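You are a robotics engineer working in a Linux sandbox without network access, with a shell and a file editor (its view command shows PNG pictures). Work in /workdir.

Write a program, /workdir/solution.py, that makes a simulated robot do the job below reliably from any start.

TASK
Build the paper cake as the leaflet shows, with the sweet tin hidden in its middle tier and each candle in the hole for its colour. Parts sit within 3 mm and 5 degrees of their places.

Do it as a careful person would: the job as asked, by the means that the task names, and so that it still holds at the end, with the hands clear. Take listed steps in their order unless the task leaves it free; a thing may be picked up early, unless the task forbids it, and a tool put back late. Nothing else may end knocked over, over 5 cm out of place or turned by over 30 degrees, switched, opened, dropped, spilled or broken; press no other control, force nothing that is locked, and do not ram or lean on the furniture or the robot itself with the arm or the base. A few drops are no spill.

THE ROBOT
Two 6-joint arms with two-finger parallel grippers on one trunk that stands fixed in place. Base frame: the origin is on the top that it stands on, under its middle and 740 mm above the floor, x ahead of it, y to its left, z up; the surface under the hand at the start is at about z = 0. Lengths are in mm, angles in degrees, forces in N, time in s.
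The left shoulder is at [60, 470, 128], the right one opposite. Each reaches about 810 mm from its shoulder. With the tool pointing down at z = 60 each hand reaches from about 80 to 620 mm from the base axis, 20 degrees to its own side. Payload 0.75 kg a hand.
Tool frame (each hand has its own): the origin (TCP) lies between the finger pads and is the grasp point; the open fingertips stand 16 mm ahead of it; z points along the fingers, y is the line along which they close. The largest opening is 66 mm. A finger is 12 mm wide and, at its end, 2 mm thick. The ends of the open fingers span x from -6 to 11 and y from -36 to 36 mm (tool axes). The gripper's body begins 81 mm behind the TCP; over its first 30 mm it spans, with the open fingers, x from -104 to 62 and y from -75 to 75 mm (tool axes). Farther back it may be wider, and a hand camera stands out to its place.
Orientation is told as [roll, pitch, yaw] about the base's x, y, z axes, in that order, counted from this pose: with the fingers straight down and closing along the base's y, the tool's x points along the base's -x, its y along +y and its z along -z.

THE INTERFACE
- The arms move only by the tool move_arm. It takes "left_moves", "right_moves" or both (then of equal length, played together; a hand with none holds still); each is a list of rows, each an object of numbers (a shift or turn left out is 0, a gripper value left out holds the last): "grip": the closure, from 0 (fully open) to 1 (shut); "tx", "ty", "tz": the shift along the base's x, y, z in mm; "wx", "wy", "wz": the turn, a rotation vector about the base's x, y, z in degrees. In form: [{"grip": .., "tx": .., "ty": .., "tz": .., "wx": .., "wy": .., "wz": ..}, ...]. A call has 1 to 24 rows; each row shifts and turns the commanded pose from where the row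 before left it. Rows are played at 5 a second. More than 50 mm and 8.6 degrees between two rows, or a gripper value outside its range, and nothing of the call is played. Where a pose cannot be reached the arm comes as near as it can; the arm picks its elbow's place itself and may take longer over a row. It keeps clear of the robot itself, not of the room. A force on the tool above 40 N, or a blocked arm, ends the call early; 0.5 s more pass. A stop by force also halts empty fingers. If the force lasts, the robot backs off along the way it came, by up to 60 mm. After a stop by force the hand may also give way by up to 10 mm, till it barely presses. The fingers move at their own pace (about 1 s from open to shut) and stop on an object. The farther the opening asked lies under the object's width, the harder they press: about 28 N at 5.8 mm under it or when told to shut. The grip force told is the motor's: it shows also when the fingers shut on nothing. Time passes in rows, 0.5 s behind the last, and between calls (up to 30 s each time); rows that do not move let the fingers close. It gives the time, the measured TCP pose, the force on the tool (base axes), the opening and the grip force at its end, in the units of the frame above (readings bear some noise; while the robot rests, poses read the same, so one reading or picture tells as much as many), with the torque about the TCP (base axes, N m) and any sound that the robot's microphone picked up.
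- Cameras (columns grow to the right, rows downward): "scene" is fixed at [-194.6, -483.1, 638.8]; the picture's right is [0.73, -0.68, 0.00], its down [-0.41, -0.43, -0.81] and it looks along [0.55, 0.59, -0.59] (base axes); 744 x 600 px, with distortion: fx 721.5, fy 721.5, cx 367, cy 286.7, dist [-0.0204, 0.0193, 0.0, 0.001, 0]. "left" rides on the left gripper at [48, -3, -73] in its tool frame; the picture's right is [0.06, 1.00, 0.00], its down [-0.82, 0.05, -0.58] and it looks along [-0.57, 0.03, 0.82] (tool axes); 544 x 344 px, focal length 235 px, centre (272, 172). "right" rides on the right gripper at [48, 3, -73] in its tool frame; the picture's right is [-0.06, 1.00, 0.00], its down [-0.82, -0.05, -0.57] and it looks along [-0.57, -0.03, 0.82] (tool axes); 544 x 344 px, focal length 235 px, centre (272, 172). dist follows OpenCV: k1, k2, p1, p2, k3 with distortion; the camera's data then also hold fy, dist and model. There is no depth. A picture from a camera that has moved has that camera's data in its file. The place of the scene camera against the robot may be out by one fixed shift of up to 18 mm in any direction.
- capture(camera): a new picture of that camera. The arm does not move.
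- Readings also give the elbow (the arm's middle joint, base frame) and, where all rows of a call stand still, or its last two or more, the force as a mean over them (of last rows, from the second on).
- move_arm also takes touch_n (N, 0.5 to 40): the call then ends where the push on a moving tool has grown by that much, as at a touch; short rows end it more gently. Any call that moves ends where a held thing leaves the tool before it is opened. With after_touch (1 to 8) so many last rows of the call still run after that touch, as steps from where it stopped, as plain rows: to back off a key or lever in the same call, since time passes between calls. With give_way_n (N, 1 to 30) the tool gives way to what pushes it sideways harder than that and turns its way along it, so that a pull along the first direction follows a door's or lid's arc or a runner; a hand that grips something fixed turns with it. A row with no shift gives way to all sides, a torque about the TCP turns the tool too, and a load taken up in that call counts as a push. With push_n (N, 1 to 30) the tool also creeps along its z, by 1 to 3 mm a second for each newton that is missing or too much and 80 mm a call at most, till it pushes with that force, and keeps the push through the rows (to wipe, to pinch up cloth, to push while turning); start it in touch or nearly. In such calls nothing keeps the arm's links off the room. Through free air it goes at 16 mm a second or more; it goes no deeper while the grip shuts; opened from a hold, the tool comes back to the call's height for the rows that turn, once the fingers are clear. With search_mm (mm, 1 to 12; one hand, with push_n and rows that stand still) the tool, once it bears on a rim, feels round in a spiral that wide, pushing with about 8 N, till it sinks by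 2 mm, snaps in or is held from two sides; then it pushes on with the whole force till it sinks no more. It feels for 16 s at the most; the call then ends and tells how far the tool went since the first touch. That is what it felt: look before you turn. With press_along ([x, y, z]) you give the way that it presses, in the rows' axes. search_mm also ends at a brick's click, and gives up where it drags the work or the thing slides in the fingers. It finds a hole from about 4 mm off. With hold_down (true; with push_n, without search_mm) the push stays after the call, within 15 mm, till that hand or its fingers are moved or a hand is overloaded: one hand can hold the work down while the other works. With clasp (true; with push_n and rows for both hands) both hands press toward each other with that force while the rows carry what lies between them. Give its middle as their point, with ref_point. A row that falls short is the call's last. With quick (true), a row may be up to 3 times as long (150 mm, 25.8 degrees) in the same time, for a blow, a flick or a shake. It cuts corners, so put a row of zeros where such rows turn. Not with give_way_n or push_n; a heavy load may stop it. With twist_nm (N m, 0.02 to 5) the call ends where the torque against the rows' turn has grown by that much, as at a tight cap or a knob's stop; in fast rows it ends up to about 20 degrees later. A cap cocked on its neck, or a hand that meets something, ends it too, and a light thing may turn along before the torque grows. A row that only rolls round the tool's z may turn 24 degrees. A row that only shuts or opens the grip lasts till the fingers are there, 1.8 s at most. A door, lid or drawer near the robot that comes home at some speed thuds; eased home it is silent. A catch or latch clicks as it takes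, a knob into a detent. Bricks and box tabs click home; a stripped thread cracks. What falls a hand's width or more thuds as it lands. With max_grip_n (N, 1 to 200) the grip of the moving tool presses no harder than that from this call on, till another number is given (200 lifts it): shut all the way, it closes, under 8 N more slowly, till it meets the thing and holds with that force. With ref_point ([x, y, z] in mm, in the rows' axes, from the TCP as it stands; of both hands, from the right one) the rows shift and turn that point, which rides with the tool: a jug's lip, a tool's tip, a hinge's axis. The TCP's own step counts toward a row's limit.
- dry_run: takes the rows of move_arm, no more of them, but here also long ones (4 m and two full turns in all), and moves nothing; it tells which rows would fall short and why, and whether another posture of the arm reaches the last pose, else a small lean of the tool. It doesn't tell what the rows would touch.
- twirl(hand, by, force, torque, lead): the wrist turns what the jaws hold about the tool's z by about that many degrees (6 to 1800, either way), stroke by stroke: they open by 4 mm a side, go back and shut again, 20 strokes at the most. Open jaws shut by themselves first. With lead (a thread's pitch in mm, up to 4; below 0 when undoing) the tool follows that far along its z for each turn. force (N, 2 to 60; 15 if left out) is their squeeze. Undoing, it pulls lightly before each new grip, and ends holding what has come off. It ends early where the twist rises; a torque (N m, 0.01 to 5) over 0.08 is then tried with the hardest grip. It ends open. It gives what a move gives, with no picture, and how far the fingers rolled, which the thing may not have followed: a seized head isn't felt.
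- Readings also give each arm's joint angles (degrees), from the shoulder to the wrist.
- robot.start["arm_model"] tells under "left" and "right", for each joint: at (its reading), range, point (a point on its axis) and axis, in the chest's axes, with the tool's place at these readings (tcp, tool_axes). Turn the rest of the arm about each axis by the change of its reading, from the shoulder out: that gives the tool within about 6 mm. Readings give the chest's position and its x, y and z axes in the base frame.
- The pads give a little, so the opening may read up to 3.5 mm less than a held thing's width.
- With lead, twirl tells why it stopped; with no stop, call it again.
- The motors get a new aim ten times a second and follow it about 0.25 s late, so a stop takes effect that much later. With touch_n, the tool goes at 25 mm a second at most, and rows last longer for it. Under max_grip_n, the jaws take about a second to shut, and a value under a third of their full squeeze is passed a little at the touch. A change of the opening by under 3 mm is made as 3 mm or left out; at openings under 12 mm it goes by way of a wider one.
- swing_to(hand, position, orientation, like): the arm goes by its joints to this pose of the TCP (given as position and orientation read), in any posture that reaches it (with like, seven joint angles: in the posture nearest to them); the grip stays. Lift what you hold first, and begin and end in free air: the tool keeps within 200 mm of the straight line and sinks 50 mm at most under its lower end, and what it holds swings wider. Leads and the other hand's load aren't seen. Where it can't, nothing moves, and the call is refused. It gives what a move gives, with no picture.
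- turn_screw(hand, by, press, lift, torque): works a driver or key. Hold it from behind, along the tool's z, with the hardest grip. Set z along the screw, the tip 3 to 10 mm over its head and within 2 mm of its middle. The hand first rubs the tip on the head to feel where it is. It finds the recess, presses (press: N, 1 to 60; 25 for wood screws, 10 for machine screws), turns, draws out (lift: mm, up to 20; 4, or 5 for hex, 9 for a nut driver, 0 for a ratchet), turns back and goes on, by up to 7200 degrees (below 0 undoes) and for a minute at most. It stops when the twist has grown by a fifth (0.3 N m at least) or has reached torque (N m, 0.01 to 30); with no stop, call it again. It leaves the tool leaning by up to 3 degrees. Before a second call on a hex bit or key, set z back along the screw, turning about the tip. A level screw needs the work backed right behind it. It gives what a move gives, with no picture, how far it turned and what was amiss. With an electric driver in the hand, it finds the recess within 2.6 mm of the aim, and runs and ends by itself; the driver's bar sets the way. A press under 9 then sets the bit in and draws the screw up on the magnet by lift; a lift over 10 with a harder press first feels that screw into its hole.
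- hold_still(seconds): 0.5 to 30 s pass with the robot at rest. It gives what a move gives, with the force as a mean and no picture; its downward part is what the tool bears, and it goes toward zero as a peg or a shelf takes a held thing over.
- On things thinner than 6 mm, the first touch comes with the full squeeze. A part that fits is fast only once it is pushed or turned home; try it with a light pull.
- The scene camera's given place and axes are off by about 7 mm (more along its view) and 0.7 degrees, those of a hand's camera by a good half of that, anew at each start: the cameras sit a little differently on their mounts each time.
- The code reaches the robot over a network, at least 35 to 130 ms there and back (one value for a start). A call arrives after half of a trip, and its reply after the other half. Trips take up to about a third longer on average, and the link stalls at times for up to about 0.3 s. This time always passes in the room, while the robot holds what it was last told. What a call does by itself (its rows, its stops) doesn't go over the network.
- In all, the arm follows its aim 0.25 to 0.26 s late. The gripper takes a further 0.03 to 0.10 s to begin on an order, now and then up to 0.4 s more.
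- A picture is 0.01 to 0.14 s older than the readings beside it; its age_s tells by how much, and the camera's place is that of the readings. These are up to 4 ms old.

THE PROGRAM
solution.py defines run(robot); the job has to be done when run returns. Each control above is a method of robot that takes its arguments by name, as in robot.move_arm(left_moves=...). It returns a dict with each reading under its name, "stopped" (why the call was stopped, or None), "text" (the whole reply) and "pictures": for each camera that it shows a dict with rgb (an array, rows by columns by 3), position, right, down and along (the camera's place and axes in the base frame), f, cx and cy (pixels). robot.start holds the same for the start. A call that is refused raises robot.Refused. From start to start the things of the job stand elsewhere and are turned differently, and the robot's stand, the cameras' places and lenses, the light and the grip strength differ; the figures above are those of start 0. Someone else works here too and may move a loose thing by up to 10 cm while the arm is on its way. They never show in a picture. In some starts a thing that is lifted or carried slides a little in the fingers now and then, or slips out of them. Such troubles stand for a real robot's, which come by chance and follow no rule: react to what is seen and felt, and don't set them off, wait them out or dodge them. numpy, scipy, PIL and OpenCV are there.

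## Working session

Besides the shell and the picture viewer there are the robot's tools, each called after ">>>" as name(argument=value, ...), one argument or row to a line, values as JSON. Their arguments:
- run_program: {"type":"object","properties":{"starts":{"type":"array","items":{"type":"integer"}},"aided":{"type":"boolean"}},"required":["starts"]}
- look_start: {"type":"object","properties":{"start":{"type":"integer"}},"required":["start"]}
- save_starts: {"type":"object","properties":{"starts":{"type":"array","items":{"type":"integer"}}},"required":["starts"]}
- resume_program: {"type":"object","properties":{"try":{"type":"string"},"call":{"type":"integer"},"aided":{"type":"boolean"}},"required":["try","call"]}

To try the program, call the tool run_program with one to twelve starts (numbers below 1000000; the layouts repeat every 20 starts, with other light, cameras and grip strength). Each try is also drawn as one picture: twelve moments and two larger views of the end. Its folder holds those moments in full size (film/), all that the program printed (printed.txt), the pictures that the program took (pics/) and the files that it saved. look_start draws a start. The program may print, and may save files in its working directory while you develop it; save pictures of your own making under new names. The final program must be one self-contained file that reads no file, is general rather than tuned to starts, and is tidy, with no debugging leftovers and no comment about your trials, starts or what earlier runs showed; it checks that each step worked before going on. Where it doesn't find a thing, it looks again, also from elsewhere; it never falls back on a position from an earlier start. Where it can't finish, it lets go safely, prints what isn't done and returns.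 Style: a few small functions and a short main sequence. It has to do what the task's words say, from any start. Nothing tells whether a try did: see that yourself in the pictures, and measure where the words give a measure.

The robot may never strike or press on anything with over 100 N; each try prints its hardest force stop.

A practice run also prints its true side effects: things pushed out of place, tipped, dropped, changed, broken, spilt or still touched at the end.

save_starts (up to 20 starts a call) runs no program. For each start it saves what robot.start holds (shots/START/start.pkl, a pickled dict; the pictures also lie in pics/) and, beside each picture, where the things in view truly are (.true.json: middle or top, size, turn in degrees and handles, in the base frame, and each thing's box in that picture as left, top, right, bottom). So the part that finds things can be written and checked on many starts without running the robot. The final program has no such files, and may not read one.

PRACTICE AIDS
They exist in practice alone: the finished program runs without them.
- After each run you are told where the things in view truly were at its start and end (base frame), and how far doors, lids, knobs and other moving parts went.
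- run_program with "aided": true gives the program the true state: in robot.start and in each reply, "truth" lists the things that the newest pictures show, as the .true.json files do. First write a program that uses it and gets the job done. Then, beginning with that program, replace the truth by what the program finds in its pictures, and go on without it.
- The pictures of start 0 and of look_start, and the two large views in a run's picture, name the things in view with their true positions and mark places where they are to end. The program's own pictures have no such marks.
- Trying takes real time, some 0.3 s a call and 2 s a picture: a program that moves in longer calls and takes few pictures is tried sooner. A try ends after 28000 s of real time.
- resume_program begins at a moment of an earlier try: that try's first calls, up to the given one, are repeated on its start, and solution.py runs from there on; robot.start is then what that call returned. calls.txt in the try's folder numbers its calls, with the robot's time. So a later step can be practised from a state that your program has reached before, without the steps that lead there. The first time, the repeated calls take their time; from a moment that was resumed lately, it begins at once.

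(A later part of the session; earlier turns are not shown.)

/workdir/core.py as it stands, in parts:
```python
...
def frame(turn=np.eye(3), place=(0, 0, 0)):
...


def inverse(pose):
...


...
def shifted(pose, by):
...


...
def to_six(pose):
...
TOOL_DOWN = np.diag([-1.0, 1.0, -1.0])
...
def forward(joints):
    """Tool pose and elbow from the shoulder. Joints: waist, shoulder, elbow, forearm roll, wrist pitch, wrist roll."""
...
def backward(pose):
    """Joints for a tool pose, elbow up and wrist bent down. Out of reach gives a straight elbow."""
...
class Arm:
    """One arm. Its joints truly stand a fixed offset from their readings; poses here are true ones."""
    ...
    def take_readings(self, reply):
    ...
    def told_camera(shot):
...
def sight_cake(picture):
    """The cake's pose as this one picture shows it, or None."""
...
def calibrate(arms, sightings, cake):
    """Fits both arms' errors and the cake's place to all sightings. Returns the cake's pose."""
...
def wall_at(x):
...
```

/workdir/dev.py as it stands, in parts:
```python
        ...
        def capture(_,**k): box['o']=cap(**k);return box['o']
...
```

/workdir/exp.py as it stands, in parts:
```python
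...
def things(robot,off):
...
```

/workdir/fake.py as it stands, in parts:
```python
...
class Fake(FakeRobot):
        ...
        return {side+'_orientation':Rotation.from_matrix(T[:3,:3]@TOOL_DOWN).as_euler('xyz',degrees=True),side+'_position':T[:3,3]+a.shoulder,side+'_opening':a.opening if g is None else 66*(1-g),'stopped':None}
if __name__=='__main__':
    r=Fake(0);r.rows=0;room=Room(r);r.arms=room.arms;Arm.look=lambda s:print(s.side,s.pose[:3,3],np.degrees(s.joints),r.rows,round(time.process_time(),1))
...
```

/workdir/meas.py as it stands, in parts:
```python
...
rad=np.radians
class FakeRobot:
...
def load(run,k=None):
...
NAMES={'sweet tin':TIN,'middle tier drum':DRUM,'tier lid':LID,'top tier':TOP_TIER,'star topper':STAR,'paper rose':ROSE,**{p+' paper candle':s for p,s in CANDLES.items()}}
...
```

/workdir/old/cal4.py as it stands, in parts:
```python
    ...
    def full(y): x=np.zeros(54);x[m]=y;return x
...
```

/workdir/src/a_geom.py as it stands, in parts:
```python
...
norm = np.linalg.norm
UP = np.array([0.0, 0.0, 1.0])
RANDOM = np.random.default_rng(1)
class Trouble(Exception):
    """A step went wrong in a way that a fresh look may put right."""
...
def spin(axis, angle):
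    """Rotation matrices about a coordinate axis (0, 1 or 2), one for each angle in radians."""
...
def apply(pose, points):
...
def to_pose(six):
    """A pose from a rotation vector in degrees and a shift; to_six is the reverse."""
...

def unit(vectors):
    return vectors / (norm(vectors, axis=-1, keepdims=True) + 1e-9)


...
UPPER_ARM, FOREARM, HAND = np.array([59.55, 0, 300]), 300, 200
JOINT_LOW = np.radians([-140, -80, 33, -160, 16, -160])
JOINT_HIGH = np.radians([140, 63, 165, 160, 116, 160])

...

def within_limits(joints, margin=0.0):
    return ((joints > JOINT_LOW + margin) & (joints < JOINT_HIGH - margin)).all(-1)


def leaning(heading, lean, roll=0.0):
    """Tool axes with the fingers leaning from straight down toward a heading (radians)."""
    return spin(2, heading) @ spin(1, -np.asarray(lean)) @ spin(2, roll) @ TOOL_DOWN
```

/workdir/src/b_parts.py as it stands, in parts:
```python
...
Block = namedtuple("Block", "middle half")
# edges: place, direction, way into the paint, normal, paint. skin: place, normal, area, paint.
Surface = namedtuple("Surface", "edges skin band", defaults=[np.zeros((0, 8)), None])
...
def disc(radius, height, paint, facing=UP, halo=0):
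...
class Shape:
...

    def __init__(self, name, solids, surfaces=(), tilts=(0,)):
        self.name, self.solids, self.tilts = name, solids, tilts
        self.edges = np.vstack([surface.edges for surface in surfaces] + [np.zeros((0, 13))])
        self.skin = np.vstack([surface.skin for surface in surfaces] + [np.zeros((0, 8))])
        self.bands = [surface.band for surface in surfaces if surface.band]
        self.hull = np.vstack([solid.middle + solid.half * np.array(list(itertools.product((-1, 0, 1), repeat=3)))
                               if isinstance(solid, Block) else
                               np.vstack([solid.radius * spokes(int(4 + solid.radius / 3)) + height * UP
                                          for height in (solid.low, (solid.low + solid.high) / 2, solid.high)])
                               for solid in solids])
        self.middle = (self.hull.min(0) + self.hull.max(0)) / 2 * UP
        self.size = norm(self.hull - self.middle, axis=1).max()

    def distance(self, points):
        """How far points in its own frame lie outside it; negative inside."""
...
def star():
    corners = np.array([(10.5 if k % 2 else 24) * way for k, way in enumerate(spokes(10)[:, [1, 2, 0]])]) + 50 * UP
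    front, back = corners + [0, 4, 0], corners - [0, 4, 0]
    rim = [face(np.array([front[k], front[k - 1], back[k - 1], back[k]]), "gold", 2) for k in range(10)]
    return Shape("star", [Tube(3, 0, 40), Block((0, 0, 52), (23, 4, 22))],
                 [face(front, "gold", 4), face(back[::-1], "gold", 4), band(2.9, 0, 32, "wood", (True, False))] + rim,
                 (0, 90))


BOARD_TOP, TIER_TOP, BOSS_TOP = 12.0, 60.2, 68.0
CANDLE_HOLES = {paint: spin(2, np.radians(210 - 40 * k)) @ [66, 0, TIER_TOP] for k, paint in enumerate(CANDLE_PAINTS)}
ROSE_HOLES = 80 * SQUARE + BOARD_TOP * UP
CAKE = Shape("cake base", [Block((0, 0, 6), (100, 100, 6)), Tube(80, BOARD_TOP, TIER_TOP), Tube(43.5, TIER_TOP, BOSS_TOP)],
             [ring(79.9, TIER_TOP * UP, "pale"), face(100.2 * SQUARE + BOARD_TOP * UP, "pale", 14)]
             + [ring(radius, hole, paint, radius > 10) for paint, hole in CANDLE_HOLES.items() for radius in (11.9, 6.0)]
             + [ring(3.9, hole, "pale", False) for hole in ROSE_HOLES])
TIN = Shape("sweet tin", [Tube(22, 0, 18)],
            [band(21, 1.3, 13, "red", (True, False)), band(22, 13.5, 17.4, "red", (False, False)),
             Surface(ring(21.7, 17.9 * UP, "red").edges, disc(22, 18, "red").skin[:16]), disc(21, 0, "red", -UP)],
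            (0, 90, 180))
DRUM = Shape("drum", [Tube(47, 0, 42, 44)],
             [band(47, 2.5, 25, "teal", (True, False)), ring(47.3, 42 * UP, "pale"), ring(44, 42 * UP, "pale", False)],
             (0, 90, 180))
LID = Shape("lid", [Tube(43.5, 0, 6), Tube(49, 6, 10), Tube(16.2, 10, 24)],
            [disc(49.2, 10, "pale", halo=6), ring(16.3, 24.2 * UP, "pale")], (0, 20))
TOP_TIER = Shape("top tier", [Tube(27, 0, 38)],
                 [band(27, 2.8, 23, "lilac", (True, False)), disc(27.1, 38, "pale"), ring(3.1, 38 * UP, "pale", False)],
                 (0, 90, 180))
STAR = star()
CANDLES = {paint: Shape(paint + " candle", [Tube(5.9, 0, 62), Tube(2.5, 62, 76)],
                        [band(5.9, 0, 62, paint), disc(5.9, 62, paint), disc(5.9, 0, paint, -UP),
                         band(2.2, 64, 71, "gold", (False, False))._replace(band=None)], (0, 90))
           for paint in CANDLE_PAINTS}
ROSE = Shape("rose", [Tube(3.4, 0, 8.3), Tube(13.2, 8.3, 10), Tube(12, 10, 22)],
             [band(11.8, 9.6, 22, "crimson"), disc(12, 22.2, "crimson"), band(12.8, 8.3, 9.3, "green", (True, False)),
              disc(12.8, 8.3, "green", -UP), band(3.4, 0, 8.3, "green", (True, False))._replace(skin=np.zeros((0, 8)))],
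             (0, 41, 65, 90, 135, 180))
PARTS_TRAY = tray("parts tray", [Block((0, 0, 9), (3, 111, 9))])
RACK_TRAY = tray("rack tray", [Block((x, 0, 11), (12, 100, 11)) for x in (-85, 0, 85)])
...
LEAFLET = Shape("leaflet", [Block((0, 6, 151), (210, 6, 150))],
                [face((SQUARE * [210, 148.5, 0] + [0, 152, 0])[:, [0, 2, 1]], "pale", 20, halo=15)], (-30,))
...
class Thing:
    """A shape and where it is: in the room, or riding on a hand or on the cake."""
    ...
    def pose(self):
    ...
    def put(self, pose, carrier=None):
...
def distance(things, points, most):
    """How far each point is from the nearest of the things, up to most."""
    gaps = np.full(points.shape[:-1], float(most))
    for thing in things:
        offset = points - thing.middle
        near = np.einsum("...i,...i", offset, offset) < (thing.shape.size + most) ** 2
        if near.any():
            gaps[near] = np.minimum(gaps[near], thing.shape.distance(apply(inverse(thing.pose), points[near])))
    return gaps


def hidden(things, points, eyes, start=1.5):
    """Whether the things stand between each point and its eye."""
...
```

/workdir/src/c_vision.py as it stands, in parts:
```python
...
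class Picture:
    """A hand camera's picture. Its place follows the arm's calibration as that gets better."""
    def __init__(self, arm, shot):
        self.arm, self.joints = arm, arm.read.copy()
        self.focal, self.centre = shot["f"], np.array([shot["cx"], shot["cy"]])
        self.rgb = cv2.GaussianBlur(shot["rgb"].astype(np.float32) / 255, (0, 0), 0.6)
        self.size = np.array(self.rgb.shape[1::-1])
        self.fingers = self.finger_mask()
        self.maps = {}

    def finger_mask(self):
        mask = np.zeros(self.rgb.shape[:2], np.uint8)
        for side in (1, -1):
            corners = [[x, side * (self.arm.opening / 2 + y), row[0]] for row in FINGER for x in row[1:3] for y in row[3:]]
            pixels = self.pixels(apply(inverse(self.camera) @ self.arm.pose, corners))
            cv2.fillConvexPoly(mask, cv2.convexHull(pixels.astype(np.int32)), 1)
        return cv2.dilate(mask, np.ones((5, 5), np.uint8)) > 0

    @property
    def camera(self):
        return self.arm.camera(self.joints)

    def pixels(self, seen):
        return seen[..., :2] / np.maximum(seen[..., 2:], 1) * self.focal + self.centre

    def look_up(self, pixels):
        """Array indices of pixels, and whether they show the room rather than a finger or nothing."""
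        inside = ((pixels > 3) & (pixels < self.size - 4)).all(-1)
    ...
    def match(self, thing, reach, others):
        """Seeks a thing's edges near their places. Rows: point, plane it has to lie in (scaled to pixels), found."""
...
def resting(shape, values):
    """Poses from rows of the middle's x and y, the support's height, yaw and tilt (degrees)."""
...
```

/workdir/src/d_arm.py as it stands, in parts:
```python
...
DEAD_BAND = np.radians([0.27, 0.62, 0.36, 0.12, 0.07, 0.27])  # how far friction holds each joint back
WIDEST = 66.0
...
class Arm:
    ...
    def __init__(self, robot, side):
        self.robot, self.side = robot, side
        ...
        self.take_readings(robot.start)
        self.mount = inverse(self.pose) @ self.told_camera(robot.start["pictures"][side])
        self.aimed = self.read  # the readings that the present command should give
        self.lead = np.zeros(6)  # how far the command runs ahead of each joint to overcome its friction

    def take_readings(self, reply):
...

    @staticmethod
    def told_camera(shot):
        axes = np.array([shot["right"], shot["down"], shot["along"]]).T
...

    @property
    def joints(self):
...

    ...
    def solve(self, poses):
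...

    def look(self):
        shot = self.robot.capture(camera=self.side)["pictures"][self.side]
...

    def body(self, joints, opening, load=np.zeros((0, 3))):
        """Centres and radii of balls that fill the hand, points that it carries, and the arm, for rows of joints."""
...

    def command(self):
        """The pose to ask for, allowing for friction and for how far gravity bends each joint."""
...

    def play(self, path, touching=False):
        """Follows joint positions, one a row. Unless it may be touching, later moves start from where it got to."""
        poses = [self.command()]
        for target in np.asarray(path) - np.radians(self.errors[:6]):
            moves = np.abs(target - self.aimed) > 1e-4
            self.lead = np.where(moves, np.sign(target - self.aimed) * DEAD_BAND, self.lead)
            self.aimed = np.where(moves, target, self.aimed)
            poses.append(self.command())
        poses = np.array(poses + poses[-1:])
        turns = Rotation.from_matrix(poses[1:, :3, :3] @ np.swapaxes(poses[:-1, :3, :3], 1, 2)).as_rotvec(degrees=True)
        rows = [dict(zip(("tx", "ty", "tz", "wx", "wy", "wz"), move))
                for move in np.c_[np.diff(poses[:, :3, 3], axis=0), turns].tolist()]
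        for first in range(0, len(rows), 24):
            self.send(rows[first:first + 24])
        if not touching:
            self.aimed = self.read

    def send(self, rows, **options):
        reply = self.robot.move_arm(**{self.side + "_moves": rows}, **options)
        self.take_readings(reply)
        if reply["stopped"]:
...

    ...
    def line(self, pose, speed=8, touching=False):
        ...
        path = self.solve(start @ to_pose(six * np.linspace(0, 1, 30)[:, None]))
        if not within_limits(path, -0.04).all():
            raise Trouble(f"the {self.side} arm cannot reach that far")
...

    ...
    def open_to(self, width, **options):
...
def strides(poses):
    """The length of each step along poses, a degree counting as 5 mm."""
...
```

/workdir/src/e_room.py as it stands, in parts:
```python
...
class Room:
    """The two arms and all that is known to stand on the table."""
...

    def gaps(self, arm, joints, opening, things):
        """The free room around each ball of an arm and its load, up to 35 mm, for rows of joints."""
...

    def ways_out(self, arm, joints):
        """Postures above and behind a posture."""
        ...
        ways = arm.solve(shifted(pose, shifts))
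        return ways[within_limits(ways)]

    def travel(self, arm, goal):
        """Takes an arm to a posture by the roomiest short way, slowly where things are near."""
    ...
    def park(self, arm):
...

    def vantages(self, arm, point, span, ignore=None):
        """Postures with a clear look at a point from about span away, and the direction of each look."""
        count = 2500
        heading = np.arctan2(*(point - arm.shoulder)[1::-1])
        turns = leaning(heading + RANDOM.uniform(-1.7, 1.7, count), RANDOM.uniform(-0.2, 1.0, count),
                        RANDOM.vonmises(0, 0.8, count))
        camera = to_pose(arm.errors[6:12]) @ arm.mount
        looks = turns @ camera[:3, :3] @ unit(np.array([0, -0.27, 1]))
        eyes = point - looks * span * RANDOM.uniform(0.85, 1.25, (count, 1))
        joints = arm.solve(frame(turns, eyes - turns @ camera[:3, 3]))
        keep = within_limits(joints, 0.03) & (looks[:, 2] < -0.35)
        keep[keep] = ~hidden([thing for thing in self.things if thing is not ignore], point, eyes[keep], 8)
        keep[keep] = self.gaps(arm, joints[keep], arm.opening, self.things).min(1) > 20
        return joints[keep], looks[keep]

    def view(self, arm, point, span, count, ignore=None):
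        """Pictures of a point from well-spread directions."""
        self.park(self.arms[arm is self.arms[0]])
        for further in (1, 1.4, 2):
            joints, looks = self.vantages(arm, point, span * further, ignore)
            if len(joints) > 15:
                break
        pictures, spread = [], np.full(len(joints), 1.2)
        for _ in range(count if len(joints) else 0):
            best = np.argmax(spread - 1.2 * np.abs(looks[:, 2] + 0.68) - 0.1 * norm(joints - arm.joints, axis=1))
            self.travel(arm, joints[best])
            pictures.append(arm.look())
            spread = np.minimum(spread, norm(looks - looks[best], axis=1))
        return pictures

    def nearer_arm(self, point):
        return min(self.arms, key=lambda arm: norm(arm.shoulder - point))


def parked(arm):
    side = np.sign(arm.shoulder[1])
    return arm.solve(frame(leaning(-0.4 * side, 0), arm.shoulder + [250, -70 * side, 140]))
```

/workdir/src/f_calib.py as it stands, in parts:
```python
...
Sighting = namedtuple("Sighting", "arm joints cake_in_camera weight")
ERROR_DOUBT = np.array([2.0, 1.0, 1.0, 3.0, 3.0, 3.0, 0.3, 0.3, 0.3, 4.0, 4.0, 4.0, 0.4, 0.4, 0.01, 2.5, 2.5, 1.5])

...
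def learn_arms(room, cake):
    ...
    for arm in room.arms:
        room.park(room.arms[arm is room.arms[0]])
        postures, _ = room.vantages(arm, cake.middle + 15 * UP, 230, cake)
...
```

```bash
cd /workdir && python - <<'E'
from meas import *
d=pickle.load(open('runs/010_start13/log.pkl','rb'));R=d['raw']
print(R[3][2].keys());print(R[2][2]['text'][:120])
import re
for m in d['moves']:
    e=np.degrees(m['read']-m['path'][-1])
    if np.abs(e).max()>3:
        n=(len(m['path'])+24)//24;print(m['side'],m['call'],e,'from',np.degrees(m['read0']).round(),'to',np.degrees(m['path'][-1]).round())
        for c in range(m['call']-n+1,m['call']+1): print('   ',c,[l[:260] for l in R[c][2]['text'].split('\n') if not re.match(r'(left|right|time|chest)[_ ]',l)],R[c][2][m['side']+'_joint angles'])
sh=dict(left=np.array([60,470,128.]),right=np.array([60,-470,128.]))
for side in sh:
  Ms=[];Js=[]
  for n,k,o in R:
    if side in o.get('pictures',{}) and side+'_position' in o:
        T=frame(Rotation.from_euler('xyz',o[side+'_orientation'],degrees=True).as_matrix()@TOOL_DOWN,o[side+'_position'])
        Ms.append(to_six(inverse(T)@Arm.told_camera(o['pictures'][side])))
    if side+'_position' in o:
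        T=frame(Rotation.from_euler('xyz',o[side+'_orientation'],degrees=True).as_matrix()@TOOL_DOWN,o[side+'_position']-sh[side])
        Js.append(to_six(inverse(T)@forward(rad(np.delete(o[side+'_joint angles'],2)))[0]))
  Ms=np.array(Ms);Js=np.array(Js);print(side,len(Ms),Ms[0],Ms.mean(0),Ms.std(0),Js.mean(0),Js.std(0))
E
```

```text
dict_keys(['stopped', 'text', 'taken', 'truth', 'pictures'])
time_s: 5.4
left_position: [241.3, 19.2, 213.0]
left_orientation: [12.6, -17.2, -22.4]
left_contact_force: [4.3, -16.2, 
left 2 [ 6.67  3.19 -6.19 -6.42  3.8  -0.56] from [-55.  35.  37.  -0. 109. -55.] to [-83.  22.  65.  28.  91. -54.]
    2 [] [76.6, 25.6, 0.0, 59.4, -21.2, 95.1, 54.2]
left 26 [  8.8    8.61 -16.29 -13.93   9.39  -6.46] from [ -43.   38.   40.  -17.  102. -142.] to [ -85.    1.  117.   53.   57. -119.]
    25 [] [76.5, 9.7, 0.0, 100.3, -39.1, 65.9, 125.5]
    26 [] [76.5, 9.7, 0.0, 100.3, -39.1, 65.9, 125.4]
left 31 [  8.76  -4.06   1.84  -6.41   2.78 -18.07] from [ -76.   10.  100.   39.   66. -125.] to [-85.  12.  94.  51.  72. 150.]
    28 [] [32.3, -11.5, 0.0, 101.5, -12.3, 91.1, -41.7]
    29 [] [74.2, 6.7, 0.0, 96.4, -43.3, 75.1, -127.1]
    30 [] [76.6, 7.5, 0.0, 96.2, -45.0, 74.4, -131.5]
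    31 [] [76.6, 7.6, 0.0, 96.2, -45.0, 74.4, -131.6]
right 46 [-4.8  -5.46  5.86  2.73 -0.5  -8.78] from [ 16. -18. 101.  -0.  97.  -7.] to [ 81.  42.  39. -32.  91. 118.]
    45 [] [76.5, 35.9, 0.0, 45.1, -29.3, 90.3, 109.4]
    46 [] [76.6, 36.1, 0.0, 44.8, -29.3, 90.4, 109.4]
right 50 [-0.27  0.38  0.81 -7.52 -0.86  6.88] from [ 77.  36.  45. -29.  91. 109.] to [ 67.  -3. 122. -79.  17. -38.]
    48 [] [69.5, 8.8, 0.0, 100.6, -67.5, 37.6, 7.0]
    49 [] [66.6, -1.9, 0.0, 122.4, -84.6, 16.8, -31.9]
    50 [] [66.4, -2.1, 0.0, 123.0, -86.6, 16.2, -31.3]
right 75 [ -8.62  -6.99   4.2   20.42 -18.62 143.09] from [ 73.  10.  97. -35.  36. 154.] to [ 85.  20.  90. -62.  63. -44.]
    73 [] [76.4, 12.3, 0.0, 94.8, -42.0, 43.5, 101.8]
    74 [] [76.5, 12.3, 0.0, 94.8, -42.0, 43.5, 101.8]
    75 [] [76.5, 12.6, 0.0, 94.3, -41.7, 44.6, 98.9]
right 79 [ -7.94 -19.28  33.31   8.51 -28.2  243.96] from [ 77.  13.  94. -42.  45.  99.] to [  85.   33.   59.  -48.   75. -152.]
    77 [] [76.5, 12.7, 0.0, 93.8, -41.3, 44.9, 97.9]
    78 [] [76.5, 12.8, 0.0, 93.8, -41.5, 44.9, 97.8]
    79 [] [76.6, 13.4, 0.0, 92.5, -39.8, 46.4, 91.9]
left 95 [ 31.7   -3.69   2.22 -18.9   -2.47  73.83] from [-18. -10. 112. -28.  86. 132.] to [-108.    1.  105.   26.   93.  -80.]
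    94 [] [76.4, -3.0, 0.0, 107.5, -7.1, 90.1, 6.5]
    95 [] [76.4, -3.0, 0.0, 107.5, -7.1, 90.1, 6.5]
left 97 [  6.57   2.78  -6.69 -30.76   3.61  29.76] from [-77.  -3. 108.   7.  90.  -7.] to [-83.  -6. 114.  38.  87. -36.]
    97 [] [76.4, -3.0, 0.0, 107.4, -7.1, 90.1, 6.5]
right 116 [-40.61  -4.37  -2.3   32.39   0.77 -12.24] from [  21.   -8.  112.   30.   81. -149.] to [ 117.   -0.  113.  -48.   81. -126.]
    115 [] [76.4, -5.0, 0.0, 109.7, -15.2, 83.6, -138.7]
    116 [] [76.4, -4.4, 0.0, 110.2, -15.3, 81.7, -137.9]
right 118 [-9.08 -7.   -0.46 35.9  10.62 15.38] from [  76.   -4.  110.  -15.   82. -138.] to [  86.    3.  111.  -52.   71. -153.]
    118 [] [76.6, -4.2, 0.0, 110.3, -15.8, 81.6, -137.9]
left 1 [-28.09 -26.51  83.62  49.3   -1.96 -72.47] [-28.09 -26.51  83.62  49.3   -1.96 -72.47] [0. 0. 0. 0. 0. 0.] [  3.98   0.05 -35.1    4.9   29.03 -31.75] [ 36.11   0.05  62.63 236.48 322.63 146.04]
right 1 [-26.83 -28.57  90.15  47.68   3.04 -72.68] [-26.83 -28.57  90.15  47.68   3.04 -72.68] [0. 0. 0. 0. 0. 0.] [-0.01  0.04 -0.03  0.06 -0.03  0.26] [0.04 0.06 0.06 0.27 0.24 0.25]
```

```bash
cd /workdir
python - <<'E'
from meas import *
d=pickle.load(open('runs/010_start13/log.pkl','rb'));R=d['raw']
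for side in ('left','right'):
  Ms=[];T=None
  for n,k,o in R:
    if side+'_position' in o:
        T=frame(Rotation.from_euler('xyz',o[side+'_orientation'],degrees=True).as_matrix()@TOOL_DOWN,o[side+'_position'])
    if side in o.get('pictures',{}):
        Ms.append(to_six(inverse(T)@Arm.told_camera(o['pictures'][side])))
  Ms=np.array(Ms);print(side,Ms[0],np.median(Ms,0),Ms[1:].std(0));print(Ms[1:7]-np.median(Ms,0))
print(R[3][2]['text'],R[3][2]['pictures']['left'])
print(R[0][2]['pictures']['left'],R[0][2]['left_position'],R[1][2]['left_position'])
for k in range(0,20,3):
    r=FakeRobot(k);print([to_six(Arm(r,s).mount) for s in('left','right')])
E
```

```text
left [-28.09 -26.51  83.62  49.3   -1.96 -72.47] [-28.11 -26.41  83.62  48.59  -3.16 -72.83] [0.07 0.08 0.05 0.58 0.71 0.45]
[[ 0.01 -0.17 -0.07  0.77  1.45  0.04]
 [ 0.08 -0.19 -0.    0.73  0.65 -0.57]
 [-0.04 -0.01  0.   -0.04 -0.78  0.05]
 [ 0.02  0.04  0.02  0.44 -0.29 -0.39]
 [ 0.11 -0.01  0.04 -0.43  0.59 -0.38]
 [ 0.08  0.09 -0.01 -0.65 -0.16 -0.25]]
right [-26.83 -28.57  90.15  47.68   3.04 -72.68] [-26.9  -28.5   90.17  47.88   2.91 -72.74] [0.06 0.07 0.05 0.33 0.3  0.16]
[[-0.05 -0.08 -0.01 -0.06  0.23  0.  ]
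 [-0.05  0.05 -0.01 -0.06 -0.12  0.19]
 [-0.06 -0.05 -0.02 -0.54  0.58  0.16]
 [-0.08  0.03  0.05  0.48 -0.29 -0.09]
 [-0.07  0.05  0.03  0.    0.06 -0.04]
 [-0.07 -0.   -0.01 -0.03  0.    0.1 ]]
taken {'position': array([171.7,  28.9, 265.9]), 'right': array([0.26, 0.95, 0.19]), 'down': array([ 0.53, -0.3 ,  0.79]), 'along': array([ 0.8 , -0.1 , -0.58]), 'f': 235.1, 'cx': 272.0, 'cy': 172.0, 'age_s': 0.042}
{'position': array([299.8,  54.1, 301.8]), 'right': array([-0.05,  1.  ,  0.02]), 'down': array([0.82, 0.03, 0.56]), 'along': array([ 0.56,  0.05, -0.82]), 'f': 235.1, 'cx': 272.0, 'cy': 172.0, 'age_s': 0.033} [348.1, 57.2, 228.7] [348.1, 56.9, 227.9]
[array([-28.02, -26.42,  83.51,  48.28,  -2.29, -73.78]), array([-26.76, -28.44,  90.14,  47.34,   2.99, -72.81])]
[array([-28.05, -26.36,  83.66,  47.9 ,  -3.72, -73.52]), array([-26.85, -28.45,  90.2 ,  47.96,   3.1 , -72.61])]
[array([-28.1 , -26.37,  83.75,  47.15,  -3.43, -73.69]), array([-26.92, -28.46,  90.32,  47.94,   2.45, -72.8 ])]
[array([-27.98, -26.47,  83.67,  47.89,  -1.72, -73.48]), array([-26.83, -28.55,  90.16,  47.27,   2.84, -72.69])]
[array([-27.94, -26.44,  83.65,  47.78,  -1.78, -73.36]), array([-26.79, -28.48,  90.24,  47.28,   2.72, -72.58])]
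[array([-28.01, -26.45,  83.73,  47.35,  -2.34, -73.17]), array([-26.85, -28.51,  90.29,  47.47,   2.73, -72.77])]
[array([-28.06, -26.54,  83.59,  48.51,  -2.44, -73.49]), array([-26.9 , -28.59,  90.17,  47.67,   3.26, -72.87])]
```

```bash
cd /workdir && python - <<'E'
from meas import *
d=pickle.load(open('runs/010_start13/log.pkl','rb'));R=d['raw']
for side,sg in (('left',-1),('right',1)):
  sh=np.array([60,-470*sg,128.]);A=[];b=[];bj=[];T=None;Q=[]
  for n,k,o in R:
    if side+'_position' in o:
        T=frame(Rotation.from_euler('xyz',o[side+'_orientation'],degrees=True).as_matrix()@TOOL_DOWN,o[side+'_position'])
        q=np.delete(o[side+'_joint angles'],2)*[sg,1,1,sg,1,sg];J=shifted(forward(rad(q))[0],sh)
    if side in o.get('pictures',{}):
        C=Arm.told_camera(o['pictures'][side]);A.append(np.c_[T[:3,:3],np.eye(3)]);b.append(C[:3,3]-T[:3,3]);bj.append(C[:3,3]-J[:3,3]);Q.append(np.r_[q,T[:3,3]-J[:3,3]])
  A=np.array(A)
  for B in (b,bj):
    B=np.array(B);x=np.linalg.lstsq(A.reshape(-1,6),B.ravel())[0];print(side,x,(B-A@x).std(0))
  print(np.c_[Q,np.array(b)-A@x][:10])
# repeated readings of a resting arm
print([o['left_position'] for n,k,o in R if 'right_moves' in k][3:10])
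E
```

```text
left [ 48.82  -2.84 -72.24  -0.49   0.95   0.37] [0.14 0.14 0.22]
left [ 48.8   -2.83 -72.49  -0.52   1.02   0.38] [0.23 0.26 0.38]
[[ -55.1    35.3    37.3    -0.    108.8   -54.7     0.11    0.02    0.5     0.02   -0.15   -0.38]
 [ -76.6    25.6    59.4    21.2    95.1   -54.2    -0.17    0.08    0.6     0.27    0.19   -0.04]
 [ -23.7   -11.    131.5   -65.6    49.7    16.     -0.04    0.03    0.06   -0.08   -0.14   -0.13]
 [ -28.3    41.4    41.1   -30.4   103.6   121.5     0.33    0.32    0.26   -0.08   -0.02   -0.24]
 [ -61.4    -8.8   128.5    57.2    23.7    80.5    -0.09    0.54   -0.48    0.41   -0.13    0.02]
 [ -51.5    -3.3   110.9    -6.     37.8  -132.8    -0.37    0.32    0.17    0.16   -0.12   -0.18]
 [ -45.1     2.9    95.8    -8.3    55.7   157.4     0.09    0.07    0.03   -0.21   -0.13   -0.29]
 [ -43.     38.5    39.2   -16.5   102.   -142.5    -0.36   -0.17    0.11   -0.08   -0.31   -1.03]
 [ -76.5     9.7   100.3    39.1    65.9  -125.4     0.03    0.27    0.5    -0.03   -0.11   -0.22]
 [ -76.6     7.6    96.2    45.     74.4   131.6     0.03    0.16    0.68    0.22   -0.16    0.01]]
right [ 47.77   2.85 -72.97   0.38   0.17  -0.16] [0.22 0.16 0.14]
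right [ 47.58   2.78 -73.29   0.43   0.18  -0.15] [0.33 0.23 0.33]
[[  49.3     0.4    82.5     0.     98.3    49.1     0.4     0.15    0.3    -0.53    0.07   -0.46]
 [  76.6    36.1    44.8   -29.3    90.4   109.4     0.35   -0.32    0.48   -0.14    0.26   -0.31]
 [  66.4    -2.1   123.    -86.6    16.2   -31.3    -0.22   -0.01    0.65    0.2     0.21   -0.11]
 [  54.2    10.3   102.6    27.5    22.6   107.9     0.     -0.07    0.17    0.49    0.19   -0.16]
 [  41.6    45.8    36.4    28.3    85.5  -140.6     0.47   -0.32    0.83    0.26    0.25   -0.27]
 [  62.7    14.7    87.4   -15.8    39.7  -147.7    -0.67    0.05   -0.13    0.11    0.06   -0.06]
 [  35.9    40.9    43.3    41.4    83.9   138.8    -0.06   -0.25   -0.02   -0.38    0.43   -0.22]
 [  33.6    11.4   104.7    52.1    46.5   -94.2    -0.18   -0.28    0.17    0.28   -0.26   -0.3 ]
 [  73.4     9.8    97.2   -34.9    36.2   153.8     0.12   -0.26    0.06    0.23    0.13    0.01]
 [  76.5    12.6    94.3   -41.7    44.6    98.9     0.02   -0.      0.65   -0.17    0.33   -0.11]]
[[303.2, 398.7, 263.9], [302.8, 399.2, 263.7], [302.7, 399.2, 263.7], [302.6, 399.4, 263.7], [302.5, 399.5, 263.7], [302.4, 399.6, 263.7], [302.3, 399.7, 263.8]]
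```

```bash
cd /workdir && python - <<'E'
from meas import *
d,A,P=load('runs/010_start13');R=d['raw']
S=[(p,sight_cake(p)) for p in P if p.e['tag']=='tour'];S=[(p,s) for p,s in S if s]
for mode in range(3):
    SS=[]
    for p,s in S:
        a=p.arm;j=s.joints
        if mode:
            c=p.e['call']
            while a.side+'_position' not in R[c][2]: c-=1
            a.take_readings(R[c][2]);j=a.read
            if mode==2:
                T=forward(j)[0];T[:3,:3]=forward(s.joints)[0][:3,:3];j=backward(T)
        SS.append(s._replace(joints=j))
    for a in A.values(): a.errors=np.zeros(18)
    c=calibrate(list(A.values()),SS,d['cake']);c=calibrate(list(A.values()),SS,c)
    E=np.array([to_six(inverse(c)@s.arm.camera(s.joints)@s.cake_in_camera@frame(place=[0,0,50]))-[0,0,0,0,0,50] for s in SS])
    print(mode,np.sqrt((calibrate.miss**2).mean()).round(2),E.std(0),A['left'].errors,A['right'].errors,sep='\n  ')
E
```

```text
0
  0.79
  [0.05 0.05 0.03 0.15 0.21 0.23]
  [-0.91 -0.1  -0.19 -0.03 -1.71 -1.37 -0.07  0.43 -0.01 -8.94 -2.65  2.74  0.08  0.2  -0.   -0.22  1.21  0.21]
  [-1.44  0.37 -0.    2.15  2.2  -1.39 -0.27 -0.35 -0.01 -3.31  0.1  10.16  0.23 -0.33 -0.    0.22 -1.21 -0.56]
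1
  0.67
  [0.05 0.06 0.04 0.12 0.15 0.17]
  [-0.96  0.02 -0.29 -0.06 -1.7  -1.43 -0.11  0.46 -0.01 -9.25 -3.45  3.18  0.02  0.11 -0.   -0.24  1.79  0.3 ]
  [-1.52  0.28  0.08  2.12  2.14 -1.42 -0.35 -0.37 -0.01 -3.22 -0.02 10.12  0.16 -0.31 -0.    0.24 -1.79 -0.21]
2
  0.6
  [0.05 0.05 0.03 0.11 0.13 0.16]
  [-0.97 -0.03 -0.24 -0.04 -1.69 -1.4  -0.08  0.42 -0.01 -9.25 -3.47  3.02  0.07  0.14 -0.   -0.23  1.83  0.49]
  [-1.49  0.35  0.01  2.15  2.16 -1.4  -0.27 -0.36 -0.01 -3.23 -0.02 10.03  0.22 -0.32 -0.    0.23 -1.83 -0.56]
```

```bash
cd /workdir && python - <<'E'
import json
for k in range(20):
    T=json.load(open(f'shots/{k}/pics/000_scene.true.json'))['things']
    g=lambda n:[(t['centre'][:2],t['yaw']) for t in T if t['name']==n]
    print(k,*g('paper cake base'),*g('star topper'),*g('sweet tin'))
E
python - <<'E'
def sub(f,*pairs):
    s=open('/workdir/src/'+f).read()
    for a,b in zip(pairs[::2],pairs[1::2]):
        assert a in s,(f,a)
        s=s.replace(a,b)
    open('/workdir/src/'+f,'w').write(s)
open('/workdir/ed.py','w').write('''def sub(f,*pairs):
    s=open('/workdir/src/'+f).read()
    for a,b in zip(pairs[::2],pairs[1::2]):
        assert a in s,(f,a)
        s=s.replace(a,b)
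    open('/workdir/src/'+f,'w').write(s)
def cut(f,a,b,new):
    s=open('/workdir/src/'+f).read();i=s.index(a);j=s.index(b,i) if b else len(s)
    open('/workdir/src/'+f,'w').write(s[:i]+new+s[j:])
''')
E
python - <<'E'
from ed import *
sub('a_geom.py',"[-140, -80,","[-74, -80,","[140, 63,","[74, 63,")
cut('a_geom.py',"def within_limits","def leaning","")
cut('d_arm.py',"    def look(self):","    def body(","""    def reaches(self, joints, margin=0.0):
        read = joints - np.radians(self.errors[:6])
        return ((read > JOINT_LOW + margin) & (read < JOINT_HIGH - margin)).all(-1)

    def look(self):
        return Picture(self, self.robot.capture(camera=self.side)["pictures"][self.side])

""")
cut('d_arm.py',"    @staticmethod\n    def told_camera","    @property\n    def joints","")
sub('d_arm.py',"""        self.mount = inverse(self.pose) @ self.told_camera(robot.start["pictures"][side])
""","""        shot = robot.start["pictures"][side]
        axes = Rotation.from_matrix(np.array([shot["right"], shot["down"], shot["along"]]).T).as_matrix()
        self.mount = inverse(self.pose) @ frame(axes, shot["position"])
""","within_limits(path, -0.04)","self.reaches(path, -0.04)")
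cut('d_arm.py',"    def play(","    def send(",'''    def play(self, path, touching=False):
        """Follows joint positions, one a row. Unless it may be touching, later moves start from where it got to."""
        for part in np.array_split(np.vstack([path, path[-1:]]) - np.radians(self.errors[:6]), 1 + len(path) // 24):
            poses = [self.command()]
            for target in part:
                moves = np.abs(target - self.aimed) > 1e-4
                self.lead = np.where(moves, np.sign(target - self.aimed) * DEAD_BAND, self.lead)
                self.aimed = np.where(moves, target, self.aimed)
                poses.append(self.command())
            poses = np.array(poses)
            turns = to_six(poses[1:] @ inverse(poses[:-1]))[:, :3]
            self.send([dict(zip(("tx", "ty", "tz", "wx", "wy", "wz"), move))
                       for move in np.c_[np.diff(poses[:, :3, 3], axis=0), turns].tolist()])
            if strides(forward(np.array([self.aimed, self.read]))[0])[0] > 30:
                self.aimed = self.read
                raise Trouble(f"the {self.side} arm fell short")
        if not touching:
            self.aimed = self.read

''')
sub('e_room.py',"within_limits(ways)","arm.reaches(ways)","within_limits(joints, 0.03)","arm.reaches(joints, 0.03)")
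sub('f_calib.py',"0.3, 0.3, 0.3, 4.0, 4.0, 4.0,","0.3, 0.3, 0.3, 5.0, 4.0, 5.5,")
sub('c_vision.py',"        self.arm, self.joints = arm, arm.read.copy()\n","        self.arm, self.joints, self.correction = arm, arm.read.copy(), np.eye(4)\n","return self.arm.camera(self.joints)","return self.correction @ self.arm.camera(self.joints)")
E
```

```text
0 ([400.0, 44.0], -95.0) ([445.0, -308.0], -91.0) ([418.0, 389.0], 56.0)
1 ([356.0, 44.0], -112.0) ([452.0, -307.0], -92.0) ([466.0, 389.0], 158.0)
2 ([388.0, 43.0], -106.0) ([461.0, -307.0], -87.0) ([422.0, 376.0], 83.0)
3 ([347.0, 33.0], -84.0) ([454.0, -316.0], -97.0) ([431.0, 374.0], -169.0)
4 ([304.0, 50.0], 175.0) ([450.0, -296.0], -90.0) ([411.0, 374.0], -141.0)
5 ([324.0, -21.0], -87.0) ([423.0, -346.0], -85.0) ([387.0, 294.0], -125.0)
6 ([407.0, 45.0], -98.0) ([442.0, -311.0], -94.0) ([398.0, 389.0], 135.0)
7 ([381.0, 33.0], 82.0) ([439.0, -315.0], -95.0) ([439.0, 370.0], 16.0)
8 ([344.0, 50.0], -4.0) ([450.0, -296.0], -90.0) ([451.0, 336.0], 171.0)
9 ([324.0, -26.0], -5.0) ([397.0, -360.0], -91.0) ([429.0, 404.0], 56.0)
10 ([310.0, 63.0], -95.0) ([400.0, -296.0], -90.0) ([418.0, 338.0], 89.0)
11 ([375.0, 48.0], -93.0) ([450.0, -296.0], -90.0) ([395.0, 342.0], 170.0)
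12 ([377.0, 43.0], -171.0) ([450.0, -296.0], -90.0) ([442.0, 366.0], -101.0)
13 ([380.0, 45.0], -90.0) ([450.0, -296.0], -90.0) ([431.0, 373.0], 79.0)
14 ([357.0, 48.0], 173.0) ([458.0, -306.0], -88.0) ([416.0, 355.0], -123.0)
15 ([395.0, 52.0], -91.0) ([450.0, -315.0], -93.0) ([420.0, 393.0], 51.0)
16 ([342.0, 10.0], -98.0) ([409.0, -364.0], -93.0) ([349.0, 339.0], -28.0)
17 ([368.0, -13.0], -89.0) ([450.0, -346.0], -90.0) ([426.0, 337.0], -51.0)
18 ([339.0, 29.0], -179.0) ([455.0, -302.0], -87.0) ([395.0, 347.0], -83.0)
19 ([309.0, -59.0], 168.0) ([450.0, -396.0], -90.0) ([426.0, 246.0], -166.0)
```

```bash
cd /workdir && python - <<'E'
from ed import *
sub('b_parts.py','''# edges: place''','''# The line along which the pads may bear: its lowest and highest z, the width there, its y, and the yaws that are alike.
Hold = namedtuple("Hold", "low high width offset yaws", defaults=[0, np.radians(np.arange(0, 360, 15))])
# edges: place''',
'''def __init__(self, name, solids, surfaces=(), tilts=(0,)):
        self.name, self.solids, self.tilts = name, solids, tilts''','''def __init__(self, name, solids, surfaces=(), tilts=(0,), hold=None):
        self.name, self.solids, self.tilts, self.hold = name, solids, tilts, hold''',
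'''                 (0, 90))


BOARD''','''                 (0, 90), Hold(43, 62, 8, 0, np.radians([0, 180])))


BOARD''',
'''disc(21, 0, "red", -UP)],
            (0, 90, 180))''','''disc(21, 0, "red", -UP)],
            (0, 90, 180), Hold(1, 17, 44))''',
'''"pale", False)],
             (0, 90, 180))
LID''','''"pale", False)],
             (0, 90, 180), Hold(2, 42, 3, 45.5))
LID''',
'''(0, 20))''','''(0, 20), Hold(10, 24, 32.5))''',
'''                 (0, 90, 180))
STAR''','''                 (0, 90, 180), Hold(2, 38, 54))
STAR''',
'''._replace(band=None)], (0, 90))''','''._replace(band=None)], (0, 90), Hold(2, 62, 11.8))''',
'''(0, 41, 65, 90, 135, 180))''','''(0, 41, 65, 90, 135, 180), Hold(8.5, 24.3, 26.4))''')
cut('e_room.py',"    def gaps(","    def ways_out",'''    def other(self, arm):
        return self.arms[arm is self.arms[0]]

    def gaps(self, arm, joints, opening, things, alone=False):
        """The free room around each ball of an arm and its load, up to 35 mm, for rows of joints."""
        load = self.load(arm)
        carried = apply(load.local, load.shape.hull) if load in things else np.zeros((0, 3))
        centres, radii = arm.body(joints, opening, carried)
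        x, y, z = np.moveaxis(centres, -1, 0)
        gaps = np.min([distance([thing for thing in things if thing is not load], centres, 80),
                       z - self.floor, 590 - np.abs(y), 660 - x, x + 160], 0)
        if not alone:
            balls, sizes = self.other(arm).balls()
            near = ((centres > balls.min(0) - 150) & (centres < balls.max(0) + 150)).all(-1)
            gaps[near] = np.minimum(gaps[near], (cdist(centres[near], balls) - sizes - 15).min(1))
        return np.minimum(gaps - radii, 35)

''')
sub('d_arm.py',"    def command(self):",'''    def balls(self):
        centres, radii = self.body(self.joints[None], self.opening)
        return centres[0], radii

    def command(self):''')
cut('e_room.py',"    def vantages(","    def nearer_arm",'''    def vantages(self, arm, point, span, ignore=None):
        """Postures with a clear look at a point from about span away, and the direction of each look."""
        count = 4000
        heading = np.arctan2(*(point - arm.shoulder)[1::-1])
        turns = leaning(heading + RANDOM.uniform(-1.9, 1.9, count), RANDOM.uniform(-0.2, 1.2, count),
                        RANDOM.vonmises(0, 0.8, count))
        camera = to_pose(arm.errors[6:12]) @ arm.mount
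        looks = turns @ camera[:3, :3] @ unit(np.array([0, -0.24, 1]))
        eyes = point - looks * span * RANDOM.uniform(0.85, 1.25, (count, 1))
        joints = arm.solve(frame(turns, eyes - turns @ camera[:3, 3]))
        keep = arm.reaches(joints, 0.03) & (looks[:, 2] < -0.3)
        keep[keep] = ~hidden([thing for thing in self.things if thing is not ignore], point, eyes[keep], 8)
        balls, radii = self.other(arm).balls()
        before = np.clip((point - balls) @ looks.T, 0, span)
        keep &= (norm((point - balls)[:, None] - before[..., None] * looks, axis=-1).T > radii).all(1)
        keep[keep] = self.gaps(arm, joints[keep], WIDEST, self.things).min(1) > 20
        return joints[keep], looks[keep]

    def view(self, arm, point, span, count, ignore=None, steep=0.7, unlike=np.zeros((0, 3))):
        """Pictures of a point along lines that cross each other, and the directions in unlike, at wide angles."""
        if not self.load(self.other(arm)):
            self.park(self.other(arm))
        for further in (1, 1.3, 1.7, 2.2):
            joints, looks = self.vantages(arm, point, span * further, ignore)
            if len(joints) > 15:
                break
        pictures = []
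        for _ in range(count if len(joints) else 0):
            crossing = norm(np.cross(looks[:, None], unlike), axis=-1).min(1, initial=0.9)
            best = np.argmax(2 * crossing - np.abs(looks[:, 2] + steep) - 0.1 * norm(joints - arm.joints, axis=1))
            self.travel(arm, joints[best])
            if arm.opening < WIDEST - 3:
                arm.open_to(WIDEST)
            pictures.append(arm.look())
            unlike = np.vstack([unlike, looks[best]])
        return pictures

''')
sub('f_calib.py',"room.arms[arm is room.arms[0]]","room.other(arm)")
open('src/h_plan.py','w').write('''

# ---------------------------------------------------------------- choosing grips and ways

SPARE = 12  # how much wider than a thing the fingers open
HOVER = 45  # how far the hand comes down and goes up in a straight line
HOP_COST = 2.0
Seat = namedtuple("Seat", "pose depth")  # depth: how far a thing slides in after it has passed the rim
Hop = namedtuple("Hop", "arm grip seat next_arm")


def sample_grips(thing):
    """Tool poses in the thing's frame. If it is held already, the first is the present one."""
    hold, count = thing.shape.hold, 4000
    most_lean = 1.25 if tilt(thing.pose) < 15 else np.pi
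    turns = leaning(0, RANDOM.uniform(-most_lean, most_lean, count))
    middles = np.c_[np.zeros(count), hold.offset * RANDOM.choice([-1, 1], count), RANDOM.uniform(hold.low, hold.high, count)]
    grips = frame(turns, middles - RANDOM.uniform(-3, 12, (count, 1)) * turns[..., 2])
    grips = grips[looseness(hold, grips) < 2][:int(220 * most_lean ** 0.5)]
    if isinstance(thing.carrier, Arm):
        grips[0] = inverse(thing.local)
    return grips


def looseness(hold, grips):
    """A cost for each grip that grows as less of the thing lies on the pads."""
    heights = np.arange(hold.low, hold.high, 0.5)
    x, _, z = np.moveaxis(apply(inverse(grips), heights[:, None] * UP), -1, 0)
    length = 0.5 * ((z < 14) & (z > -15) & (np.abs(x) < 9.5 - 0.35 * z)).sum(-1)
    return (10 / (length + 0.1)) ** 2


def awkwardness(room, arm, thing, pose, grips):
    """A cost for each grip and yaw with the thing at a pose: it grows as the hand comes nearer to anything."""
    hold = thing.shape.hold
    tools = pose @ frame(spin(2, hold.yaws)) @ grips[:, None]
    others = [other for other in room.things if other is not thing and norm(other.middle - pose[:3, 3]) < 420 + other.shape.size]
    costs = np.where(tools[..., 2, 2] < -0.3, 0.6 * (1 + tools[..., 2, 2]), np.inf)
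    ease, opening = np.full(costs.shape, 2.5), min(hold.width + SPARE, WIDEST)
    for height in (0, HOVER, 20):
        keep = np.isfinite(costs)
        keep[keep] = arm.reaches(arm.solve(shifted(tools[keep], height * UP)), 0.05)
        joints = arm.solve(shifted(tools[keep], height * UP))
        centres, radii = arm.body(joints, opening)
        clear = (distance([Thing(thing.shape, pose)], centres, 60) - radii).min(1) > 2
        gaps = room.gaps(arm, joints, opening, others, alone=True)
        ease[keep] = np.minimum(ease[keep], clear * (gaps / (2.5 + 0.3 * radii)).min(1))
        costs[~keep | (ease < 0.3)] = np.inf
    return costs + (0.8 / np.maximum(ease, 0.3)) ** 2


def resting_places(room, thing, seat):
    """Places where a thing can be left for the other hand, or for another grip."""
    if thing.shape is STAR:
        return [Seat(seat.pose @ frame(spin(2, yaw)), seat.depth) for yaw in np.radians([30, 60, 90, 120, 150])]
    spots = np.c_[RANDOM.uniform([120, -260], [420, 260], (600, 2)), np.full(600, 5)]
    room_there = distance([other for other in room.things if other is not thing], spots, 80) - np.ptp(thing.shape.hull[:, 0]) / 2
    merit = np.where(room_there > 22, 2.5 * room_there - norm(spots - [260, 0, 0], axis=1), -np.inf)
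    turns = [(0, 0)] + [(yaw, 90) for yaw in range(0, 360, 45) if tilt(thing.pose) > 100]
    places = []
    while len(places) < 4 * len(turns) and merit.max() > -np.inf:
        spot = spots[merit.argmax()]
        places += [Seat(pose, 0) for pose in resting(thing.shape, np.array([[*spot[:2], 0, *turn] for turn in turns]))]
        merit[norm(spots - spot, axis=1) < 55] = -np.inf
    return places


def plan(room, thing, seat):
    """The first hop of the easiest way to bring a thing to its seat, if need be by way of resting places."""
    grips = sample_grips(thing)
    loose = looseness(thing.shape.hold, grips)
    stations, tables = [Seat(thing.pose, 0), seat], []
    for last_chance in (False, True):
        stations += resting_places(room, thing, seat) if last_chance else []
        tables += [[awkwardness(room, arm, thing, station.pose, grips) for arm in room.arms] for station in stations[len(tables):]]
        easiest = np.min(tables, -1)  # by station, arm and grip
        if isinstance(thing.carrier, Arm):
            easiest[0] = np.inf
            easiest[0, room.arms.index(thing.carrier), 0] = loose[0] = 0
        hops = easiest[:, None] + easiest + loose + HOP_COST
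        total, onward = dijkstra(np.minimum(hops.min((2, 3)), 1e6).T, True, 1, True)
        if total[0] < 2.2 * HOP_COST:
            break
    if total[0] >= 1e6:
        raise Trouble(f"no way to bring the {thing.shape.name} to its place")
    stop = onward[0]
    side, grip = np.unravel_index(hops[0, stop].argmin(), hops.shape[2:])
    taken, left = (frame(spin(2, thing.shape.hold.yaws[tables[k][side][grip].argmin()])) for k in (0, stop))
    if isinstance(thing.carrier, Arm):
        taken = np.eye(4)
    next_side = side if stop == 1 else hops[stop, onward[stop]].min(1).argmin()
    plan.info = (total[0], stop, onward[stop], easiest[0, side, grip], easiest[stop, side, grip], loose[grip])
    return Hop(room.arms[side], taken @ grips[grip], Seat(stations[stop].pose @ left @ inverse(taken), stations[stop].depth),
               room.arms[next_side])
''')
sub('a_geom.py',"def unit(vectors)",'''def tilt(pose):
    return np.degrees(np.arccos(np.clip(pose[2, 2], -1, 1)))


def unit(vectors)''')
sub('b_parts.py','''        offset = points - thing.middle
''','''        offset = points - thing.middle
''')
E
./build.sh; cat > t9.py <<'E'
from fake import *
def world(k):
    r=Fake(k);r.rows=0;room=Room(r);r.arms=room.arms;room.floor=0
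    T=json.load(open(f'shots/{k}/pics/000_scene.true.json'))['things'];by={}
    for t in T:
        if t['name']=='paper cake base': cake=Thing(CAKE,frame(spin(2,rad(t['yaw'])),t['centre'][:2]+[0]));room.things.append(cake)
        elif t['name'] in NAMES:
            sh=NAMES[t['name']];P=frame(spin(2,rad(t['yaw']))@spin(0,rad(t['tilt'])));P[:3,3]=t['centre']-P[:3,:3]@sh.middle;th=Thing(sh,P);room.things.append(th);by.setdefault(sh,[]).append(th)
    s=by[STAR][0].pose;room.things.append(Thing(RACK_TRAY,frame(s[:3,:3]@spin(2,np.pi/2),s[:3,3]*[1,1,0])@frame(place=[-85,81,0])))
    l=by[LID][0].pose if LID in by else None
    room.things.append(Thing(PARTS_TRAY,frame(place=[355,295,0]) if l is None else frame(l[:3,:3]@spin(2,np.pi/2),l[:3,3]*[1,1,0])@frame(place=[65,52,0])))
    room.things.append(Thing(LEAFLET,wall_at(max(502,s[0,3]+95))))
    return room,cake,by
if __name__=='__main__':
  for k in map(int,sys.argv[1:]):
    room,cake,by=world(k);print(k,cake.middle,np.degrees(np.arctan2(*cake.pose[1::-1,0])))
    jobs=[(TIN,[0,0,68]),(DRUM,[0,0,60.2]),(LID,[0,0,96.2]),(TOP_TIER,[0,0,106.2]),(STAR,[0,0,120.2])]+[(CANDLES[p],h-14*UP) for p,h in CANDLE_HOLES.items()]+[(ROSE,h-8.3*UP) for h in ROSE_HOLES]
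    for sh,p in jobs:
        seat=Seat(cake.pose@frame(place=p),0)
        if not by.get(sh): room.things.append(Thing(sh,seat.pose));continue
        th=by[sh].pop();o='';t0=time.time();tl=tilt(th.pose)
        for i in range(4):
            try: h=plan(room,th,seat)
            except Trouble as e: o+=' NOWAY';break
            o+=f" | {h.arm.side[0]} lean{np.degrees(np.arctan2(h.grip[:2,2]@-unit(h.grip[:2,0])*np.sign(-h.grip[2,2]),-h.grip[2,2])):.0f} z{h.grip[2,3]:.0f} {np.array(plan.info[3:]).round(1)}"+('' if plan.info[1]==1 else f' via {h.seat.pose[:2,3].round()}')
            th.put(h.seat.pose)
            if plan.info[1]==1: break
        th.put(seat.pose);print(f'  {sh.name[:6]:6} t{tl:.0f} {time.time()-t0:.0f}s',o)
E
python t9.py 0 4
```

```text
0 [400.  44.  34.] -95.0
  sweet  t0 1s  | l lean-3 z21 [0.3 0.3 1. ]
  drum   t0 1s  | l lean1 z31 [0.1 0.1 0.2]
  lid    t0 0s  | l lean6 z29 [0.1 0.1 1.2]
  top ti t0 1s  | l lean-5 z23 [0.1 0.1 0.1]
  star   t0 0s  | r lean-31 z51 [0.2 0.2 0.3]
  red ca t0 3s  | r lean-1 z43 [0.1 0.1 0.1] via [240. -33.] | l lean-26 z44 [0.2 0.2 0.1]
  orange t0 3s  | r lean4 z42 [0.1 0.1 0.1] via [234.  77.] | l lean-29 z43 [0.2 0.2 0.1]
  yellow t0 1s  | l lean-35 z43 [0.2 0.3 0.1]
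  green  t0 2s  | r lean-71 z64 [3.1 6.2 2. ]
  blue c t0 1s  | r lean-36 z36 [0.2 0.3 0.1]
  purple t0 1s  | r lean-30 z39 [0.2 0.2 0.1]
  pink c t0 1s  | r lean-25 z41 [0.2 0.2 0.1]
  rose   t180 4s  NOWAY
  rose   t64 2s  | r lean56 z23 [0.4 0.4 0.7] via [168.  65.] | l lean-26 z28 [0.2 0.5 0.8]
  rose   t0 1s  | l lean-30 z29 [0.2 0.3 1. ]
4 [304.  50.  34.] 175.0
  sweet  t0 1s  | l lean4 z21 [0.3 0.3 1. ]
  drum   t0 1s  | l lean-1 z32 [0.1 0.1 0.2]
  lid    t0 1s  | l lean6 z29 [0.1 0.1 1.2]
  top ti t0 1s  | l lean-7 z25 [0.2 0.1 0.1]
  star   t0 0s  | r lean17 z51 [0.1 0.1 0.3] via [304.  50.] | l lean-1 z55 [0.1 0.1 0.3]
  red ca t0 2s  | r lean27 z39 [0.2 0.2 0.1] via [134.   9.] | l lean33 z44 [0.2 0.2 0.1]
  orange t0 1s  | r lean36 z39 [0.2 0.5 0.2]
  yellow t0 1s  | r lean-14 z47 [0.1 0.2 0.1]
  green  t0 1s  | r lean-23 z37 [0.2 0.2 0.1]
  blue c t0 1s  | r lean-15 z49 [0.1 0.2 0.1]
  purple t0 1s  | r lean0 z65 [0.1 1.  0.8]
  pink c t0 1s  | l lean-50 z50 [0.4 1.1 0.3]
  rose   t0 1s  | r lean-37 z27 [0.2 0.5 0.9]
  rose   t0 1s  | r lean17 z29 [0.1 0.4 1.1]
  rose   t90 1s  NOWAY
```

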